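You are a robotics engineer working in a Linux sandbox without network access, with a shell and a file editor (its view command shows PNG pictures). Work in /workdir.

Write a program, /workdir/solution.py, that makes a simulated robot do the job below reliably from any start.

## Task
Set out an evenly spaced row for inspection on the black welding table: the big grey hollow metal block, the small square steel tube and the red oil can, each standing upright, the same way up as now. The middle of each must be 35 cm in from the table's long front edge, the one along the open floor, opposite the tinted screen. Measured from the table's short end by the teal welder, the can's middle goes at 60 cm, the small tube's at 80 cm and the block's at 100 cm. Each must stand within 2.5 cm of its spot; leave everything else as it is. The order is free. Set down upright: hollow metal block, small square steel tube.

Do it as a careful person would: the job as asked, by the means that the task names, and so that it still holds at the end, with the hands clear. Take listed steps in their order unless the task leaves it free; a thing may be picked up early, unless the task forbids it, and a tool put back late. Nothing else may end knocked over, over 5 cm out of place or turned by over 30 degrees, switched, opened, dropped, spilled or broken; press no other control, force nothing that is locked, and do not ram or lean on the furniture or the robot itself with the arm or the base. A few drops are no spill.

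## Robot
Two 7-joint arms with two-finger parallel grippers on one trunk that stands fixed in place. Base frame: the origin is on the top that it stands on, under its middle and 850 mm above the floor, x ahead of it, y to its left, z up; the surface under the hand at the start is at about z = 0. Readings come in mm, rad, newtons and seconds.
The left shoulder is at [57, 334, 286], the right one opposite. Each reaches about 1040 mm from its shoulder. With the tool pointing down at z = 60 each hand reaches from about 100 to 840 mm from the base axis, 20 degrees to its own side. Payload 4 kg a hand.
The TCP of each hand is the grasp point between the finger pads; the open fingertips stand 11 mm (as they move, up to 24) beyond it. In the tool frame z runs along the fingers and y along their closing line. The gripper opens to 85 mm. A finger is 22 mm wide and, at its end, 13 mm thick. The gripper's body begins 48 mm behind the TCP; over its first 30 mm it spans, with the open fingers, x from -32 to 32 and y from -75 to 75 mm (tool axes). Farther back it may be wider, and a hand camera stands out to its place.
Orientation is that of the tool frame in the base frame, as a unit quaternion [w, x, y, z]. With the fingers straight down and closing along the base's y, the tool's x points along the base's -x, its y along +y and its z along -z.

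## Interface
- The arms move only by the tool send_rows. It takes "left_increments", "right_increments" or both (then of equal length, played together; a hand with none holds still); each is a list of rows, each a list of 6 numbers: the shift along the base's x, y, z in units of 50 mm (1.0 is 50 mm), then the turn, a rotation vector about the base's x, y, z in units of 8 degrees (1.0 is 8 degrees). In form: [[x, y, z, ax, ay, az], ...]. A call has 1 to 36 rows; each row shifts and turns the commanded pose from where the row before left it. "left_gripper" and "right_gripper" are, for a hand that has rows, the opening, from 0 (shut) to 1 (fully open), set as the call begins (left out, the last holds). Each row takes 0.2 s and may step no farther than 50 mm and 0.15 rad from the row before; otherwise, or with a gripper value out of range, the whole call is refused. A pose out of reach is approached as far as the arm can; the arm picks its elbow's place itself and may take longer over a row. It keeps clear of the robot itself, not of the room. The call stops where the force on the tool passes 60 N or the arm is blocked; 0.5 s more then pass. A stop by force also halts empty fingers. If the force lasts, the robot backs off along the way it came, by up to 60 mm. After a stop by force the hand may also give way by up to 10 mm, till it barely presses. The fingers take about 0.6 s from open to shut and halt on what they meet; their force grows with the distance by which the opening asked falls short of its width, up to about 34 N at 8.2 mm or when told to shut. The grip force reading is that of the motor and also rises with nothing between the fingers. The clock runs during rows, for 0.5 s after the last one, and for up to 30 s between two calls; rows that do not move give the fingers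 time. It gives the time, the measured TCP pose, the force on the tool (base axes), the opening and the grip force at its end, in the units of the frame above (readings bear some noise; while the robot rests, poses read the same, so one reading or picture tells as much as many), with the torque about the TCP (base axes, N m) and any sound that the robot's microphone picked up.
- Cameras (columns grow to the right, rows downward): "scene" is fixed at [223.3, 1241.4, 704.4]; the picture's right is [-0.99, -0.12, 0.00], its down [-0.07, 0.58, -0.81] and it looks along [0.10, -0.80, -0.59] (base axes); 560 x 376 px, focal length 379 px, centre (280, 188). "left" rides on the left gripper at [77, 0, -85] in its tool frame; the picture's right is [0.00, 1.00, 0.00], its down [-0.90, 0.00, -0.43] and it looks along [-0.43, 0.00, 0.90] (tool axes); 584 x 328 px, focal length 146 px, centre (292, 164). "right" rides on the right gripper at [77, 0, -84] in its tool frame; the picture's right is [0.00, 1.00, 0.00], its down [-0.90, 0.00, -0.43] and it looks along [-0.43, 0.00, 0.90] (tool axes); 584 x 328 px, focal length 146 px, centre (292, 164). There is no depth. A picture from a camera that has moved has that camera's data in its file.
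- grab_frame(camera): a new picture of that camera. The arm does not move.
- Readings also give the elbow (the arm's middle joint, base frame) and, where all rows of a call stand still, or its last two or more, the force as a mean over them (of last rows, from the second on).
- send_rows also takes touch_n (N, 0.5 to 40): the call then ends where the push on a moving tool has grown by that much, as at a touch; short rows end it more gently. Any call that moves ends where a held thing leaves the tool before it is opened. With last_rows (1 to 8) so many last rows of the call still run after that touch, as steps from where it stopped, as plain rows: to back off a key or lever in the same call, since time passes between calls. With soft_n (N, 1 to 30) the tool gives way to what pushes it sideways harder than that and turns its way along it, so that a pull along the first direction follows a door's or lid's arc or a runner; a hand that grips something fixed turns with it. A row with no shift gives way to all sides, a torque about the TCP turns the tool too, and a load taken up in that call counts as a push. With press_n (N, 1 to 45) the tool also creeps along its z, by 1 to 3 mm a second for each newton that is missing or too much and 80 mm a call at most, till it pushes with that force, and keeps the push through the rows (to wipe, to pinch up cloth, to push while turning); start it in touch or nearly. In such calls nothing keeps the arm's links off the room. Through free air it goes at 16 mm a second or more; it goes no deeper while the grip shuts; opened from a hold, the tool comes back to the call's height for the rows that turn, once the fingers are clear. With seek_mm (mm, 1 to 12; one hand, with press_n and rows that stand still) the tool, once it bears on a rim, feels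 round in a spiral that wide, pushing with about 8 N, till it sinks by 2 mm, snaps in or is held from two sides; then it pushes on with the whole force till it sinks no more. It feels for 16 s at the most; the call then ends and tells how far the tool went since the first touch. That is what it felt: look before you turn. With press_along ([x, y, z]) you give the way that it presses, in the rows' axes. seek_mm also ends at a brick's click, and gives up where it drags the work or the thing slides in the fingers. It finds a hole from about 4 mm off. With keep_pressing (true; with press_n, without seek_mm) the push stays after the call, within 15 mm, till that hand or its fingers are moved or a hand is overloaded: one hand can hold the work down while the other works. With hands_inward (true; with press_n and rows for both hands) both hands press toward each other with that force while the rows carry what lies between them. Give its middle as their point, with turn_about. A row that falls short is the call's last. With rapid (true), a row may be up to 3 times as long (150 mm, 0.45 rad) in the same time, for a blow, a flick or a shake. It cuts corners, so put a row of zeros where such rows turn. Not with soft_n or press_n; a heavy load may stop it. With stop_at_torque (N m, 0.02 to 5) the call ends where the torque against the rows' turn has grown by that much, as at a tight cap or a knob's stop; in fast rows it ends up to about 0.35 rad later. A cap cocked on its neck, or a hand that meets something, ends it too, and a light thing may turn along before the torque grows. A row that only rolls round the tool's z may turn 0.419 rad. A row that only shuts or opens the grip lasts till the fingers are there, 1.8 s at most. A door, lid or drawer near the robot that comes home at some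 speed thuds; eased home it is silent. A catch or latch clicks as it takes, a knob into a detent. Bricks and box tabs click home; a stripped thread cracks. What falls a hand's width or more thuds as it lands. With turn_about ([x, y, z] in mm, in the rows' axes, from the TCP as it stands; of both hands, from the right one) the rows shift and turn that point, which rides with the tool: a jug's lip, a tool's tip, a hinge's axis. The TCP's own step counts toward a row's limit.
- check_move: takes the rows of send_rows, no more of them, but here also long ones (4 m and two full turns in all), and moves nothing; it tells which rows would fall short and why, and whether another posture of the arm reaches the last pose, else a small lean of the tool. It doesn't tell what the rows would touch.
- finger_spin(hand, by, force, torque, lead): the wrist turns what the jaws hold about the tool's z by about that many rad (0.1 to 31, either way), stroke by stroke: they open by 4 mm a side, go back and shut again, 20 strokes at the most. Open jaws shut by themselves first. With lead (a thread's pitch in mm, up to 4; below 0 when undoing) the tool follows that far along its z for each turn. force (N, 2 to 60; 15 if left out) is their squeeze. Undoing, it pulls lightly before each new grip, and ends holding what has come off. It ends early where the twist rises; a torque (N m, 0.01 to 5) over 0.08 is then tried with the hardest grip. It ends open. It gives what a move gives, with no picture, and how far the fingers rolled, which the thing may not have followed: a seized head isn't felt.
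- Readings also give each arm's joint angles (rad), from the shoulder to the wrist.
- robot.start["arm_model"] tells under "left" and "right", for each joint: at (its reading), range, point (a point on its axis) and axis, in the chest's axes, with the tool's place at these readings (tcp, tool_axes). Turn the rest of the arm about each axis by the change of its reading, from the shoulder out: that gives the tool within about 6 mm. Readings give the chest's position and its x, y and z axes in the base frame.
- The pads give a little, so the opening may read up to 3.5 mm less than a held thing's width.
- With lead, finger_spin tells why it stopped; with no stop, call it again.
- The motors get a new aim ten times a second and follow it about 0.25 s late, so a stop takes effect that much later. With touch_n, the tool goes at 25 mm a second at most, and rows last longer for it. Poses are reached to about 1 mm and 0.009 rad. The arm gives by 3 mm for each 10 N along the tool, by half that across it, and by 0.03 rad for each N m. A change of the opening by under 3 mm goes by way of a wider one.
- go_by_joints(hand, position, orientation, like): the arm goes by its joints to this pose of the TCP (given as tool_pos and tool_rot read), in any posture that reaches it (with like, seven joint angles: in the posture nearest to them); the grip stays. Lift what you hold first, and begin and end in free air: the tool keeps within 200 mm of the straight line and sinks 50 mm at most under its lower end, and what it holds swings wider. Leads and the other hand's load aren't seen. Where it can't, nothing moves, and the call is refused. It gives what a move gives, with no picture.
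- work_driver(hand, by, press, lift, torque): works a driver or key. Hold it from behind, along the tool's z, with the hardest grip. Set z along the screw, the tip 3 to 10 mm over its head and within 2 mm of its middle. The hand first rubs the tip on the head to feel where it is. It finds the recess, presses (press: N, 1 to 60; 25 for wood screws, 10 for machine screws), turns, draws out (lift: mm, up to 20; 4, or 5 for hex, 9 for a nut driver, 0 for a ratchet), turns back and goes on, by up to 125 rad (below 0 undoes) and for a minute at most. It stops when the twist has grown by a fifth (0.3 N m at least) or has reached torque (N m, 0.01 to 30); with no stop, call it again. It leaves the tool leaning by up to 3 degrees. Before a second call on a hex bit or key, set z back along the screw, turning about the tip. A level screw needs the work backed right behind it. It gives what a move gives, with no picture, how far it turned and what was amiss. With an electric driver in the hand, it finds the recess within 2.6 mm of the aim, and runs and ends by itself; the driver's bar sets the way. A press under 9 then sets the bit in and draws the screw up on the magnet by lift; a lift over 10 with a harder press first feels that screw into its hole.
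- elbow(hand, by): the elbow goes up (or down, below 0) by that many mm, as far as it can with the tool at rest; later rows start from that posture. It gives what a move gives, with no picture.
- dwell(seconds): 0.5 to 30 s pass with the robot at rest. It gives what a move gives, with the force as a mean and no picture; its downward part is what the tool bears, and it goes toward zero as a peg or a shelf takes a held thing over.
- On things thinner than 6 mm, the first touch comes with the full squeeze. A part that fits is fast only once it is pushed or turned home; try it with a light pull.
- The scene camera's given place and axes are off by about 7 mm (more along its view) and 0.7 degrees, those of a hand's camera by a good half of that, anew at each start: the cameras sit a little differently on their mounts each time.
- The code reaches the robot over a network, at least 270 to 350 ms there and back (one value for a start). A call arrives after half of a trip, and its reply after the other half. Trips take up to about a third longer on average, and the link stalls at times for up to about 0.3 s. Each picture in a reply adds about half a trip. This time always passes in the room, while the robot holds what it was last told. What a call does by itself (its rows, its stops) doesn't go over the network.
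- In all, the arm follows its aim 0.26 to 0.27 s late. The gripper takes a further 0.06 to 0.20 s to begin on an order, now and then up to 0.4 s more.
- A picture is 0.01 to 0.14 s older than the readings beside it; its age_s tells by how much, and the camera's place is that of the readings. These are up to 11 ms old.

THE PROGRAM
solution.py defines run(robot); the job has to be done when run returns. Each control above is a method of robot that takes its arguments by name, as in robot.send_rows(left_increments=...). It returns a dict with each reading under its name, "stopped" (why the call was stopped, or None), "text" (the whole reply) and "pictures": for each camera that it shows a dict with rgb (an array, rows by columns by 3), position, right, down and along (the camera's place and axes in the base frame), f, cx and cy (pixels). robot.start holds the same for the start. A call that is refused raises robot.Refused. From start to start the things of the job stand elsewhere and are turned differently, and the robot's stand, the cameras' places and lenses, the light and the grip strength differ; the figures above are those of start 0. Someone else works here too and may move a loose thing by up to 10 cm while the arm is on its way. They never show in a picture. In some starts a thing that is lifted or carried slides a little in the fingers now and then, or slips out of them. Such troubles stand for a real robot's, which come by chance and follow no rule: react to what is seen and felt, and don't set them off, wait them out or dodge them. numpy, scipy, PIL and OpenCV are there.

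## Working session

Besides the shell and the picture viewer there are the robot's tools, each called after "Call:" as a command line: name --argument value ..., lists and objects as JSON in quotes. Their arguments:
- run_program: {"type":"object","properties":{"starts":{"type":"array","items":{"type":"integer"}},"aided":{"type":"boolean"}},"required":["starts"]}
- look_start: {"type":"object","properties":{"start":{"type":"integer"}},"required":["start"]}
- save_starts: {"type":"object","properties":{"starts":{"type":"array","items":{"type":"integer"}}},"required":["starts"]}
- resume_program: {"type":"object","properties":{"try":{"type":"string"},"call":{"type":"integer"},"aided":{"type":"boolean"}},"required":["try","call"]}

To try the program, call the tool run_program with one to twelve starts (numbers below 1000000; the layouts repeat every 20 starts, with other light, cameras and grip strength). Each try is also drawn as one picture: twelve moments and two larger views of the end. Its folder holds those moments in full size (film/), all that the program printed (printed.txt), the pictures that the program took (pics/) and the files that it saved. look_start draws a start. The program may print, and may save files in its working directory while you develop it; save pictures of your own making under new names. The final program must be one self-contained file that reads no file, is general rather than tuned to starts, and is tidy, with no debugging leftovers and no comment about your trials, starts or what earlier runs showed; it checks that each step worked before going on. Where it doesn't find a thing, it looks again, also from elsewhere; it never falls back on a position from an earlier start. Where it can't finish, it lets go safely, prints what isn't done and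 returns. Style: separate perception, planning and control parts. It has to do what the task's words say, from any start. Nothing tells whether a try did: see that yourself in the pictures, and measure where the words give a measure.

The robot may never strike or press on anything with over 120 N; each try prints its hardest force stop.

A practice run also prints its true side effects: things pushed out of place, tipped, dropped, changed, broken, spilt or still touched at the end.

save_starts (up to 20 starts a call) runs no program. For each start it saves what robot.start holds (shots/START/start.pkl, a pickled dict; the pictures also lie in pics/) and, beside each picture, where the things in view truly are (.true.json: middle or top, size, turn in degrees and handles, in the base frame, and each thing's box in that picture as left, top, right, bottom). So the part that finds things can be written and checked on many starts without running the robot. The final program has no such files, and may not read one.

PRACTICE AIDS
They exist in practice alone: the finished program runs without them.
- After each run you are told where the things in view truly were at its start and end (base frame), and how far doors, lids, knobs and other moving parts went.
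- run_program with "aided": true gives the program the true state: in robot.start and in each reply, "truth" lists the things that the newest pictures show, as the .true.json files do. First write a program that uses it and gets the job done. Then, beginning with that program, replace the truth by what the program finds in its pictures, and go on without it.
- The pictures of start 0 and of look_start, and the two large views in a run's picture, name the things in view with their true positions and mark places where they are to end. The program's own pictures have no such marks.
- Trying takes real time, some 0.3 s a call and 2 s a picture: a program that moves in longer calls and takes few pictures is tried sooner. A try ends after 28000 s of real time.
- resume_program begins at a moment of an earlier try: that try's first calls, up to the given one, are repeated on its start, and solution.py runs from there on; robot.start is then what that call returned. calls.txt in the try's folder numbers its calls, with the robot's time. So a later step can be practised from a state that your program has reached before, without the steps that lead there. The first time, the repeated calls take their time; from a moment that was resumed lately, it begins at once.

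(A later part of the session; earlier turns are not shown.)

Call:
run_program --starts '[110,111,112,113,114,115,116,117,118,119]'

```text
start 110: the program ran to its end; ended at 231 s after 90 calls; force stops 0; side effects: none; picture: runs/016_start110/film.png
truly, at the start (base frame, mm): hollow metal block middle [593.0, 241.0, 56.0], turned -90.0 degrees; welding table middle top [300.0, 360.0, 0.0], turned -90.0 degrees; small square tube middle [373.0, 120.0, 30.0], turned 126.0 degrees; penetrating oil can middle [380.0, -110.0, 81.0], turned -90.0 degrees; welding table tool side top [570.0, -440.0, 0.0], turned -90.0 degrees; lid middle [380.0, -110.0, 153.0], turned -90.0 degrees; gas nozzle middle [513.0, -178.0, 27.0], turned -30.0 degrees; knurled fixture pin middle [550.0, 350.0, 9.0], turned -19.0 degrees; steel base plate middle [594.0, 242.0, 4.0], turned -90.0 degrees; flat fixture stop middle [550.0, 377.0, 6.0], turned -90.0 degrees; knurled fixture pin middle [550.0, 400.0, 9.0], turned -90.0 degrees; knurled fixture pin middle [650.0, 350.0, 9.0], turned 18.0 degrees; flat fixture stop middle [650.0, 377.0, 6.0], turned -90.0 degrees; knurled fixture pin middle [650.0, 400.0, 9.0], turned -53.0 degrees; knurled fixture pin middle [700.0, 250.0, 9.0], turned -16.0 degrees; flat fixture stop middle [707.0, -142.0, 6.0], turned -84.0 degrees
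truly, at the end (base frame, mm): hollow metal block middle [277.0, 177.0, 48.0], turned -90.0 degrees; welding table middle top [300.0, 360.0, 0.0], turned -90.0 degrees; small square tube middle [274.0, -23.0, 30.0], turned 90.0 degrees; penetrating oil can middle [276.0, -225.0, 81.0], turned -106.0 degrees; welding table tool side top [570.0, -440.0, 0.0], turned -90.0 degrees; torch trigger middle [439.0, -485.0, 53.0], slid to -0.0 (shut 0.0, open 3.0); wire brush middle [260.0, -600.0, 20.0], turned -85.0 degrees; welding torch middle [549.0, -383.0, 27.0], turned -30.0 degrees; knurled fixture pin middle [550.0, 400.0, 9.0], turned -90.0 degrees; flat fixture stop middle [550.0, 377.0, 6.0], turned -90.0 degrees; lid middle [276.0, -225.0, 153.0], turned -106.0 degrees; knurled fixture pin middle [550.0, 350.0, 9.0], turned -19.0 degrees
truly, parts that move: torch trigger slides from 0 (shut) to 3 (open) mm: -0 at the start, -0 to -0 on the way, -0 at the end; anti-spatter spray bottle trigger turns from 0 (shut) to 20 (open) degrees: -0 at the start, -0 to -0 on the way, -0 at the end
Done: the oil can stands 3 mm from its spot.
Done: the small square tube stands 3 mm from its spot.
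Done: the hollow metal block stands 1 mm from its spot.

start 111: the program ran to its end; ended at 222 s after 90 calls; force stops 0; side effects: none; picture: runs/016_start111/film.png
truly, at the start (base frame, mm): hollow metal block middle [543.0, 241.0, 56.0], turned -90.0 degrees; welding table middle top [250.0, 360.0, 0.0], turned -90.0 degrees; small square tube middle [361.0, 126.0, 30.0], turned 155.0 degrees; penetrating oil can middle [501.0, -71.0, 81.0], turned -178.0 degrees; welding table tool side top [520.0, -440.0, 0.0], turned -90.0 degrees; lid middle [501.0, -71.0, 153.0], turned -178.0 degrees; steel base plate middle [544.0, 242.0, 4.0], turned -90.0 degrees; knurled fixture pin middle [500.0, 350.0, 9.0], turned -19.0 degrees; flat fixture stop middle [500.0, 377.0, 6.0], turned -90.0 degrees; knurled fixture pin middle [500.0, 400.0, 9.0], turned -90.0 degrees; knurled fixture pin middle [600.0, 350.0, 9.0], turned 18.0 degrees; gas nozzle middle [463.0, -178.0, 27.0], turned -30.0 degrees; knurled fixture pin middle [650.0, 250.0, 9.0], turned -16.0 degrees; knurled fixture pin middle [650.0, 200.0, 9.0], turned 55.0 degrees; flat fixture stop middle [600.0, 377.0, 6.0], turned -90.0 degrees; flat fixture stop middle [650.0, 227.0, 6.0], turned -90.0 degrees
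truly, at the end (base frame, mm): hollow metal block middle [223.0, 179.0, 48.0], turned -90.0 degrees; welding table middle top [250.0, 360.0, 0.0], turned -90.0 degrees; small square tube middle [224.0, -23.0, 30.0], turned 180.0 degrees; penetrating oil can middle [223.0, -225.0, 81.0], turned 153.0 degrees; welding table tool side top [520.0, -440.0, 0.0], turned -90.0 degrees; torch trigger middle [389.0, -485.0, 53.0], slid to -0.0 (shut 0.0, open 3.0); welding torch middle [499.0, -383.0, 27.0], turned -30.0 degrees; wire brush middle [210.0, -600.0, 20.0], turned -85.0 degrees; knurled fixture pin middle [500.0, 400.0, 9.0], turned -90.0 degrees; flat fixture stop middle [500.0, 377.0, 6.0], turned -90.0 degrees; knurled fixture pin middle [500.0, 350.0, 9.0], turned -19.0 degrees; knurled fixture pin middle [600.0, 400.0, 9.0], turned -53.0 degrees; lid middle [223.0, -225.0, 153.0], turned 153.0 degrees; flat fixture stop middle [600.0, 377.0, 6.0], turned -90.0 degrees
truly, parts that move: torch trigger slides from 0 (shut) to 3 (open) mm: -0 at the start, -0 to -0 on the way, -0 at the end; anti-spatter spray bottle trigger turns from 0 (shut) to 20 (open) degrees: -0 at the start, -0 to -0 on the way, -0 at the end
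Done: the oil can stands 4 mm from its spot.
Done: the small square tube stands 0 mm from its spot.
Done: the hollow metal block stands 2 mm from its spot.

start 112: the program ran to its end; ended at 230 s after 92 calls; force stops 0; side effects: none; picture: runs/016_start112/film.png
truly, at the start (base frame, mm): hollow metal block middle [543.0, 191.0, 56.0], turned -90.0 degrees; welding table middle top [250.0, 310.0, 0.0], turned -90.0 degrees; small square tube middle [365.0, -117.0, 30.0], turned 180.0 degrees; penetrating oil can middle [168.0, -137.0, 81.0], turned -89.0 degrees; welding table tool side top [520.0, -490.0, 0.0], turned -90.0 degrees; gas nozzle middle [463.0, -228.0, 27.0], turned -30.0 degrees; lid middle [168.0, -137.0, 153.0], turned -89.0 degrees; steel base plate middle [544.0, 192.0, 4.0], turned -90.0 degrees; knurled fixture pin middle [650.0, 150.0, 9.0], turned 55.0 degrees; flat fixture stop middle [650.0, 177.0, 6.0], turned -90.0 degrees; knurled fixture pin middle [650.0, 200.0, 9.0], turned -16.0 degrees; knurled fixture pin middle [500.0, 300.0, 9.0], turned -19.0 degrees; knurled fixture pin middle [600.0, 300.0, 9.0], turned 18.0 degrees; flat fixture stop middle [657.0, -192.0, 6.0], turned -84.0 degrees; welding torch middle [499.0, -433.0, 27.0], turned -30.0 degrees; flat fixture stop middle [500.0, 327.0, 6.0], turned -90.0 degrees
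truly, at the end (base frame, mm): hollow metal block middle [224.0, 123.0, 48.0], turned -90.0 degrees; welding table middle top [250.0, 310.0, 0.0], turned -90.0 degrees; small square tube middle [224.0, -75.0, 30.0], turned 180.0 degrees; penetrating oil can middle [224.0, -280.0, 81.0], turned -58.0 degrees; welding table tool side top [520.0, -490.0, 0.0], turned -90.0 degrees; torch trigger middle [389.0, -535.0, 53.0], slid to -0.0 (shut 0.0, open 3.0); welding torch middle [499.0, -433.0, 27.0], turned -30.0 degrees; wire brush middle [210.0, -650.0, 20.0], turned -85.0 degrees; lid middle [224.0, -280.0, 153.0], turned -58.0 degrees; knurled fixture pin middle [500.0, 350.0, 9.0], turned -90.0 degrees; flat fixture stop middle [500.0, 327.0, 6.0], turned -90.0 degrees
truly, parts that move: torch trigger slides from 0 (shut) to 3 (open) mm: -0 at the start, -0 to -0 on the way, -0 at the end; anti-spatter spray bottle trigger turns from 0 (shut) to 20 (open) degrees: -0 at the start, -0 to -0 on the way, -0 at the end
Done: the oil can stands 6 mm from its spot.
Done: the small square tube stands 0 mm from its spot.
Done: the hollow metal block stands 2 mm from its spot.

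start 113: the program ran to its end; ended at 257 s after 95 calls; force stops 0; side effects: none; picture: runs/016_start113/film.png
truly, at the start (base frame, mm): hollow metal block middle [543.0, 291.0, 56.0], turned -90.0 degrees; welding table middle top [250.0, 410.0, 0.0], turned -90.0 degrees; small square tube middle [355.0, 210.0, 30.0], turned -5.0 degrees; penetrating oil can middle [330.0, -60.0, 81.0], turned -90.0 degrees; welding table tool side top [520.0, -390.0, 0.0], turned -90.0 degrees; lid middle [330.0, -60.0, 153.0], turned -90.0 degrees; knurled fixture pin middle [500.0, 400.0, 9.0], turned -19.0 degrees; knurled fixture pin middle [500.0, 450.0, 9.0], turned -90.0 degrees; flat fixture stop middle [500.0, 427.0, 6.0], turned -90.0 degrees; gas nozzle middle [463.0, -128.0, 27.0], turned -30.0 degrees; knurled fixture pin middle [600.0, 400.0, 9.0], turned 18.0 degrees; steel base plate middle [544.0, 292.0, 4.0], turned -90.0 degrees; knurled fixture pin middle [600.0, 450.0, 9.0], turned -53.0 degrees; flat fixture stop middle [600.0, 427.0, 6.0], turned -90.0 degrees; knurled fixture pin middle [650.0, 300.0, 9.0], turned -16.0 degrees; flat fixture stop middle [650.0, 277.0, 6.0], turned -90.0 degrees
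truly, at the end (base frame, mm): hollow metal block middle [221.0, 227.0, 48.0], turned -15.0 degrees; welding table middle top [250.0, 410.0, 0.0], turned -90.0 degrees; small square tube middle [224.0, 28.0, 30.0], turned 0.0 degrees; penetrating oil can middle [226.0, -173.0, 81.0], turned -106.0 degrees; welding table tool side top [520.0, -390.0, 0.0], turned -90.0 degrees; torch trigger middle [389.0, -435.0, 53.0], slid to -0.0 (shut 0.0, open 3.0); wire brush middle [210.0, -550.0, 20.0], turned -85.0 degrees; knurled fixture pin middle [500.0, 450.0, 9.0], turned -90.0 degrees; welding torch middle [499.0, -333.0, 27.0], turned -30.0 degrees; flat fixture stop middle [500.0, 427.0, 6.0], turned -90.0 degrees; knurled fixture pin middle [500.0, 400.0, 9.0], turned -19.0 degrees; knurled fixture pin middle [600.0, 450.0, 9.0], turned -53.0 degrees; flat fixture stop middle [600.0, 427.0, 6.0], turned -90.0 degrees; knurled fixture pin middle [600.0, 400.0, 9.0], turned 18.0 degrees
truly, parts that move: torch trigger slides from 0 (shut) to 3 (open) mm: -0 at the start, -0 to -0 on the way, -0 at the end; anti-spatter spray bottle trigger turns from 0 (shut) to 20 (open) degrees: -0 at the start, -0 to -0 on the way, -0 at the end
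Done: the oil can stands 1 mm from its spot.
Done: the small square tube stands 3 mm from its spot.
Done: the hollow metal block stands 4 mm from its spot.

start 114: the program ran to its end; ended at 352 s after 125 calls; force stops 0; side effects: none; picture: runs/016_start114/film.png
truly, at the start (base frame, mm): hollow metal block middle [543.0, 241.0, 56.0], turned -90.0 degrees; welding table middle top [250.0, 360.0, 0.0], turned -90.0 degrees; small square tube middle [299.0, 11.0, 30.0], turned 58.0 degrees; penetrating oil can middle [362.0, -77.0, 81.0], turned 89.0 degrees; welding table tool side top [520.0, -440.0, 0.0], turned -90.0 degrees; lid middle [362.0, -77.0, 153.0], turned 89.0 degrees; gas nozzle middle [463.0, -178.0, 27.0], turned -30.0 degrees; flat fixture stop middle [657.0, -142.0, 6.0], turned -84.0 degrees; knurled fixture pin middle [500.0, 350.0, 9.0], turned -19.0 degrees; steel base plate middle [544.0, 242.0, 4.0], turned -90.0 degrees; welding torch middle [499.0, -383.0, 27.0], turned -30.0 degrees; flat fixture stop middle [500.0, 377.0, 6.0], turned -90.0 degrees; knurled fixture pin middle [500.0, 400.0, 9.0], turned -90.0 degrees; knurled fixture pin middle [600.0, 350.0, 9.0], turned 18.0 degrees; torch trigger middle [389.0, -485.0, 53.0], slid to -0.0 (shut 0.0, open 3.0); knurled fixture pin middle [650.0, 250.0, 9.0], turned -16.0 degrees
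truly, at the end (base frame, mm): hollow metal block middle [222.0, 176.0, 48.0], turned -90.0 degrees; welding table middle top [250.0, 360.0, 0.0], turned -90.0 degrees; small square tube middle [222.0, -22.0, 30.0], turned 60.0 degrees; penetrating oil can middle [223.0, -225.0, 81.0], turned 73.0 degrees; welding table tool side top [520.0, -440.0, 0.0], turned -90.0 degrees; torch trigger middle [389.0, -485.0, 53.0], slid to -0.0 (shut 0.0, open 3.0); welding torch middle [499.0, -383.0, 27.0], turned -30.0 degrees; wire brush middle [210.0, -600.0, 20.0], turned -85.0 degrees; knurled fixture pin middle [500.0, 400.0, 9.0], turned -90.0 degrees; flat fixture stop middle [500.0, 377.0, 6.0], turned -90.0 degrees; knurled fixture pin middle [500.0, 350.0, 9.0], turned -19.0 degrees; knurled fixture pin middle [600.0, 400.0, 9.0], turned -53.0 degrees; lid middle [223.0, -225.0, 153.0], turned 73.0 degrees; flat fixture stop middle [600.0, 377.0, 6.0], turned -90.0 degrees
truly, parts that move: torch trigger slides from 0 (shut) to 3 (open) mm: -0 at the start, -0 to -0 on the way, -0 at the end; anti-spatter spray bottle trigger turns from 0 (shut) to 20 (open) degrees: -0 at the start, -0 to -0 on the way, -0 at the end
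Looking again: the small square tube has been moved.
Looking again: the hollow metal block slipped out.
Done: the oil can stands 3 mm from its spot.
Done: the small square tube stands 5 mm from its spot.
Done: the hollow metal block stands 3 mm from its spot.

start 115: the program ran to its end; ended at 250 s after 95 calls; force stops 0; side effects: none; picture: runs/016_start115/film.png
truly, at the start (base frame, mm): hollow metal block middle [542.0, 241.0, 56.0], turned -90.0 degrees; welding table middle top [250.0, 360.0, 0.0], turned -90.0 degrees; small square tube middle [293.0, 146.0, 30.0], turned -174.0 degrees; penetrating oil can middle [330.0, -110.0, 81.0], turned -90.0 degrees; welding table tool side top [520.0, -440.0, 0.0], turned -90.0 degrees; lid middle [330.0, -110.0, 153.0], turned -90.0 degrees; knurled fixture pin middle [500.0, 350.0, 9.0], turned -19.0 degrees; flat fixture stop middle [500.0, 378.0, 6.0], turned -90.0 degrees; knurled fixture pin middle [500.0, 400.0, 9.0], turned -90.0 degrees; steel base plate middle [544.0, 242.0, 4.0], turned -90.0 degrees; gas nozzle middle [463.0, -178.0, 27.0], turned -30.0 degrees; knurled fixture pin middle [600.0, 350.0, 9.0], turned 18.0 degrees; flat fixture stop middle [600.0, 378.0, 6.0], turned -90.0 degrees; knurled fixture pin middle [600.0, 400.0, 9.0], turned -53.0 degrees; knurled fixture pin middle [650.0, 250.0, 9.0], turned -16.0 degrees; flat fixture stop middle [650.0, 228.0, 6.0], turned -90.0 degrees
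truly, at the end (base frame, mm): hollow metal block middle [225.0, 177.0, 48.0], turned -90.0 degrees; welding table middle top [250.0, 360.0, 0.0], turned -90.0 degrees; small square tube middle [226.0, -23.0, 30.0], turned 180.0 degrees; penetrating oil can middle [223.0, -227.0, 81.0], turned -90.0 degrees; welding table tool side top [520.0, -440.0, 0.0], turned -90.0 degrees; torch trigger middle [389.0, -485.0, 53.0], slid to -0.0 (shut 0.0, open 3.0); welding torch middle [499.0, -383.0, 27.0], turned -30.0 degrees; wire brush middle [210.0, -600.0, 20.0], turned -85.0 degrees; knurled fixture pin middle [500.0, 400.0, 9.0], turned -90.0 degrees; flat fixture stop middle [500.0, 378.0, 6.0], turned -90.0 degrees; knurled fixture pin middle [500.0, 350.0, 9.0], turned -19.0 degrees; knurled fixture pin middle [600.0, 400.0, 9.0], turned -53.0 degrees; lid middle [223.0, -227.0, 153.0], turned -90.0 degrees; flat fixture stop middle [600.0, 378.0, 6.0], turned -90.0 degrees
truly, parts that move: torch trigger slides from 0 (shut) to 3 (open) mm: -0 at the start, -0 to -0 on the way, -0 at the end; anti-spatter spray bottle trigger turns from 0 (shut) to 20 (open) degrees: -0 at the start, -0 to -0 on the way, -0 at the end
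Done: the oil can stands 4 mm from its spot.
Done: the small square tube stands 2 mm from its spot.
Done: the hollow metal block stands 2 mm from its spot.

start 116: the program ran to its end; ended at 223 s after 91 calls; force stops 0; side effects: none; picture: runs/016_start116/film.png
truly, at the start (base frame, mm): hollow metal block middle [543.0, 241.0, 56.0], turned -90.0 degrees; welding table middle top [250.0, 360.0, 0.0], turned -90.0 degrees; small square tube middle [229.0, 100.0, 30.0], turned -15.0 degrees; penetrating oil can middle [199.0, -155.0, 81.0], turned 10.0 degrees; welding table tool side top [520.0, -440.0, 0.0], turned -90.0 degrees; knurled fixture pin middle [600.0, 400.0, 9.0], turned -53.0 degrees; knurled fixture pin middle [500.0, 400.0, 9.0], turned -90.0 degrees; flat fixture stop middle [600.0, 377.0, 6.0], turned -90.0 degrees; flat fixture stop middle [500.0, 377.0, 6.0], turned -90.0 degrees; knurled fixture pin middle [600.0, 350.0, 9.0], turned 18.0 degrees; knurled fixture pin middle [500.0, 350.0, 9.0], turned -19.0 degrees; lid middle [199.0, -155.0, 153.0], turned 10.0 degrees; gas nozzle middle [463.0, -178.0, 27.0], turned -30.0 degrees; steel base plate middle [544.0, 242.0, 4.0], turned -90.0 degrees; knurled fixture pin middle [650.0, 250.0, 9.0], turned -16.0 degrees; flat fixture stop middle [650.0, 227.0, 6.0], turned -90.0 degrees
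truly, at the end (base frame, mm): hollow metal block middle [224.0, 174.0, 48.0], turned -90.0 degrees; welding table middle top [250.0, 360.0, 0.0], turned -90.0 degrees; small square tube middle [226.0, -24.0, 30.0], turned 0.0 degrees; penetrating oil can middle [224.0, -225.0, 81.0], turned 10.0 degrees; welding table tool side top [520.0, -440.0, 0.0], turned -90.0 degrees; torch trigger middle [389.0, -485.0, 53.0], slid to -0.0 (shut 0.0, open 3.0); welding torch middle [499.0, -383.0, 27.0], turned -30.0 degrees; wire brush middle [210.0, -600.0, 20.0], turned -85.0 degrees; knurled fixture pin middle [500.0, 400.0, 9.0], turned -90.0 degrees; flat fixture stop middle [500.0, 377.0, 6.0], turned -90.0 degrees; knurled fixture pin middle [500.0, 350.0, 9.0], turned -19.0 degrees; knurled fixture pin middle [600.0, 400.0, 9.0], turned -53.0 degrees; flat fixture stop middle [600.0, 377.0, 6.0], turned -90.0 degrees; lid middle [224.0, -225.0, 153.0], turned 10.0 degrees
truly, parts that move: torch trigger slides from 0 (shut) to 3 (open) mm: -0 at the start, -0 to -0 on the way, -0 at the end; anti-spatter spray bottle trigger turns from 0 (shut) to 20 (open) degrees: -0 at the start, -0 to -0 on the way, -0 at the end
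Done: the oil can stands 4 mm from its spot.
Done: the small square tube stands 0 mm from its spot.
Done: the hollow metal block stands 2 mm from its spot.

start 117: the program ran to its end; ended at 236 s after 93 calls; force stops 0; side effects: none; picture: runs/016_start117/film.png
truly, at the start (base frame, mm): hollow metal block middle [542.0, 241.0, 56.0], turned -90.0 degrees; welding table middle top [250.0, 360.0, 0.0], turned -90.0 degrees; small square tube middle [305.0, -6.0, 30.0], turned -71.0 degrees; penetrating oil can middle [330.0, -110.0, 81.0], turned -90.0 degrees; welding table tool side top [520.0, -440.0, 0.0], turned -90.0 degrees; lid middle [330.0, -110.0, 153.0], turned -90.0 degrees; gas nozzle middle [463.0, -178.0, 27.0], turned -30.0 degrees; steel base plate middle [544.0, 242.0, 4.0], turned -90.0 degrees; knurled fixture pin middle [500.0, 350.0, 9.0], turned -19.0 degrees; flat fixture stop middle [657.0, -142.0, 6.0], turned -84.0 degrees; flat fixture stop middle [500.0, 378.0, 6.0], turned -90.0 degrees; knurled fixture pin middle [500.0, 400.0, 9.0], turned -90.0 degrees; welding torch middle [499.0, -383.0, 27.0], turned -30.0 degrees; knurled fixture pin middle [600.0, 350.0, 9.0], turned 18.0 degrees; knurled fixture pin middle [650.0, 200.0, 9.0], turned 55.0 degrees; knurled fixture pin middle [650.0, 250.0, 9.0], turned -16.0 degrees
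truly, at the end (base frame, mm): hollow metal block middle [225.0, 178.0, 48.0], turned -90.0 degrees; welding table middle top [250.0, 360.0, 0.0], turned -90.0 degrees; small square tube middle [226.0, -22.0, 30.0], turned -90.0 degrees; penetrating oil can middle [227.0, -224.0, 81.0], turned -89.0 degrees; welding table tool side top [520.0, -440.0, 0.0], turned -90.0 degrees; torch trigger middle [389.0, -485.0, 53.0], slid to -0.0 (shut 0.0, open 3.0); welding torch middle [499.0, -383.0, 27.0], turned -30.0 degrees; wire brush middle [210.0, -600.0, 20.0], turned -85.0 degrees; knurled fixture pin middle [500.0, 400.0, 9.0], turned -90.0 degrees; flat fixture stop middle [500.0, 378.0, 6.0], turned -90.0 degrees; knurled fixture pin middle [500.0, 350.0, 9.0], turned -19.0 degrees; knurled fixture pin middle [600.0, 400.0, 9.0], turned -53.0 degrees; flat fixture stop middle [600.0, 378.0, 6.0], turned -90.0 degrees; lid middle [227.0, -224.0, 153.0], turned -89.0 degrees
truly, parts that move: torch trigger slides from 0 (shut) to 3 (open) mm: -0 at the start, -0 to -0 on the way, -0 at the end; anti-spatter spray bottle trigger turns from 0 (shut) to 20 (open) degrees: -0 at the start, -0 to -0 on the way, -0 at the end
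Done: the oil can stands 1 mm from its spot.
Done: the small square tube stands 1 mm from its spot.
Done: the hollow metal block stands 2 mm from its spot.

start 118: the program ran to its end; ended at 240 s after 93 calls; force stops 0; side effects: none; picture: runs/016_start118/film.png
truly, at the start (base frame, mm): hollow metal block middle [542.0, 241.0, 56.0], turned -90.0 degrees; welding table middle top [250.0, 360.0, 0.0], turned -90.0 degrees; small square tube middle [315.0, 4.0, 30.0], turned 170.0 degrees; penetrating oil can middle [330.0, -110.0, 81.0], turned -90.0 degrees; welding table tool side top [520.0, -440.0, 0.0], turned -90.0 degrees; lid middle [330.0, -110.0, 153.0], turned -90.0 degrees; gas nozzle middle [463.0, -178.0, 27.0], turned -30.0 degrees; steel base plate middle [544.0, 242.0, 4.0], turned -90.0 degrees; knurled fixture pin middle [500.0, 350.0, 9.0], turned -19.0 degrees; flat fixture stop middle [500.0, 378.0, 6.0], turned -90.0 degrees; knurled fixture pin middle [500.0, 400.0, 9.0], turned -90.0 degrees; knurled fixture pin middle [650.0, 200.0, 9.0], turned 55.0 degrees; knurled fixture pin middle [600.0, 350.0, 9.0], turned 18.0 degrees; knurled fixture pin middle [650.0, 250.0, 9.0], turned -16.0 degrees; flat fixture stop middle [650.0, 228.0, 6.0], turned -90.0 degrees; flat fixture stop middle [657.0, -142.0, 6.0], turned -84.0 degrees
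truly, at the end (base frame, mm): hollow metal block middle [223.0, 175.0, 48.0], turned -90.0 degrees; welding table middle top [250.0, 360.0, 0.0], turned -90.0 degrees; small square tube middle [223.0, -22.0, 30.0], turned 180.0 degrees; penetrating oil can middle [225.0, -223.0, 81.0], turned -91.0 degrees; welding table tool side top [520.0, -440.0, 0.0], turned -90.0 degrees; torch trigger middle [389.0, -485.0, 53.0], slid to -0.0 (shut 0.0, open 3.0); welding torch middle [499.0, -383.0, 27.0], turned -30.0 degrees; wire brush middle [210.0, -600.0, 20.0], turned -85.0 degrees; knurled fixture pin middle [500.0, 400.0, 9.0], turned -90.0 degrees; flat fixture stop middle [500.0, 378.0, 6.0], turned -90.0 degrees; knurled fixture pin middle [500.0, 350.0, 9.0], turned -19.0 degrees; knurled fixture pin middle [600.0, 400.0, 9.0], turned -53.0 degrees; flat fixture stop middle [600.0, 378.0, 6.0], turned -90.0 degrees; lid middle [225.0, -223.0, 153.0], turned -91.0 degrees
truly, parts that move: torch trigger slides from 0 (shut) to 3 (open) mm: -0 at the start, -0 to -0 on the way, -0 at the end; anti-spatter spray bottle trigger turns from 0 (shut) to 20 (open) degrees: -0 at the start, -0 to -0 on the way, -0 at the end
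Done: the oil can stands 2 mm from its spot.
Done: the small square tube stands 2 mm from its spot.
Done: the hollow metal block stands 3 mm from its spot.

start 119: the program ran to its end; ended at 322 s after 121 calls; force stops 0; side effects: none; picture: runs/016_start119/film.png
truly, at the start (base frame, mm): hollow metal block middle [543.0, 241.0, 56.0], turned -90.0 degrees; welding table middle top [250.0, 360.0, 0.0], turned -90.0 degrees; small square tube middle [330.0, 147.0, 30.0], turned 152.0 degrees; penetrating oil can middle [330.0, -110.0, 81.0], turned -90.0 degrees; welding table tool side top [520.0, -440.0, 0.0], turned -90.0 degrees; lid middle [330.0, -110.0, 153.0], turned -90.0 degrees; gas nozzle middle [463.0, -178.0, 27.0], turned -30.0 degrees; flat fixture stop middle [657.0, -142.0, 6.0], turned -84.0 degrees; knurled fixture pin middle [500.0, 350.0, 9.0], turned -19.0 degrees; steel base plate middle [544.0, 242.0, 4.0], turned -90.0 degrees; flat fixture stop middle [500.0, 377.0, 6.0], turned -90.0 degrees; knurled fixture pin middle [500.0, 400.0, 9.0], turned -90.0 degrees; knurled fixture pin middle [600.0, 350.0, 9.0], turned 18.0 degrees; flat fixture stop middle [600.0, 377.0, 6.0], turned -90.0 degrees; knurled fixture pin middle [650.0, 250.0, 9.0], turned -16.0 degrees; knurled fixture pin middle [600.0, 400.0, 9.0], turned -53.0 degrees
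truly, at the end (base frame, mm): hollow metal block middle [225.0, 178.0, 48.0], turned -90.0 degrees; welding table middle top [250.0, 360.0, 0.0], turned -90.0 degrees; small square tube middle [222.0, -24.0, 30.0], turned -180.0 degrees; penetrating oil can middle [226.0, -222.0, 81.0], turned -105.0 degrees; welding table tool side top [520.0, -440.0, 0.0], turned -90.0 degrees; torch trigger middle [389.0, -485.0, 53.0], slid to -0.0 (shut 0.0, open 3.0); welding torch middle [499.0, -383.0, 27.0], turned -30.0 degrees; wire brush middle [210.0, -600.0, 20.0], turned -85.0 degrees; knurled fixture pin middle [500.0, 400.0, 9.0], turned -90.0 degrees; flat fixture stop middle [500.0, 377.0, 6.0], turned -90.0 degrees; knurled fixture pin middle [500.0, 350.0, 9.0], turned -19.0 degrees; knurled fixture pin middle [600.0, 400.0, 9.0], turned -53.0 degrees; lid middle [226.0, -222.0, 153.0], turned -105.0 degrees; flat fixture stop middle [600.0, 377.0, 6.0], turned -90.0 degrees
truly, parts that move: anti-spatter spray bottle trigger turns from 0 (shut) to 20 (open) degrees: -0 at the start, -0 to -0 on the way, -0 at the end; torch trigger slides from 0 (shut) to 3 (open) mm: -0 at the start, -0 to -0 on the way, -0 at the end
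Looking again: the left arm was stopped: stopped in row 19 (left hand): the held thing left the tool; the commanded pose is now the measured one.
Looking again: the hollow metal block has been moved.
Done: the oil can stands 2 mm from its spot.
Done: the small square tube stands 3 mm from its spot.
Done: the hollow metal block stands 2 mm from its spot.
```

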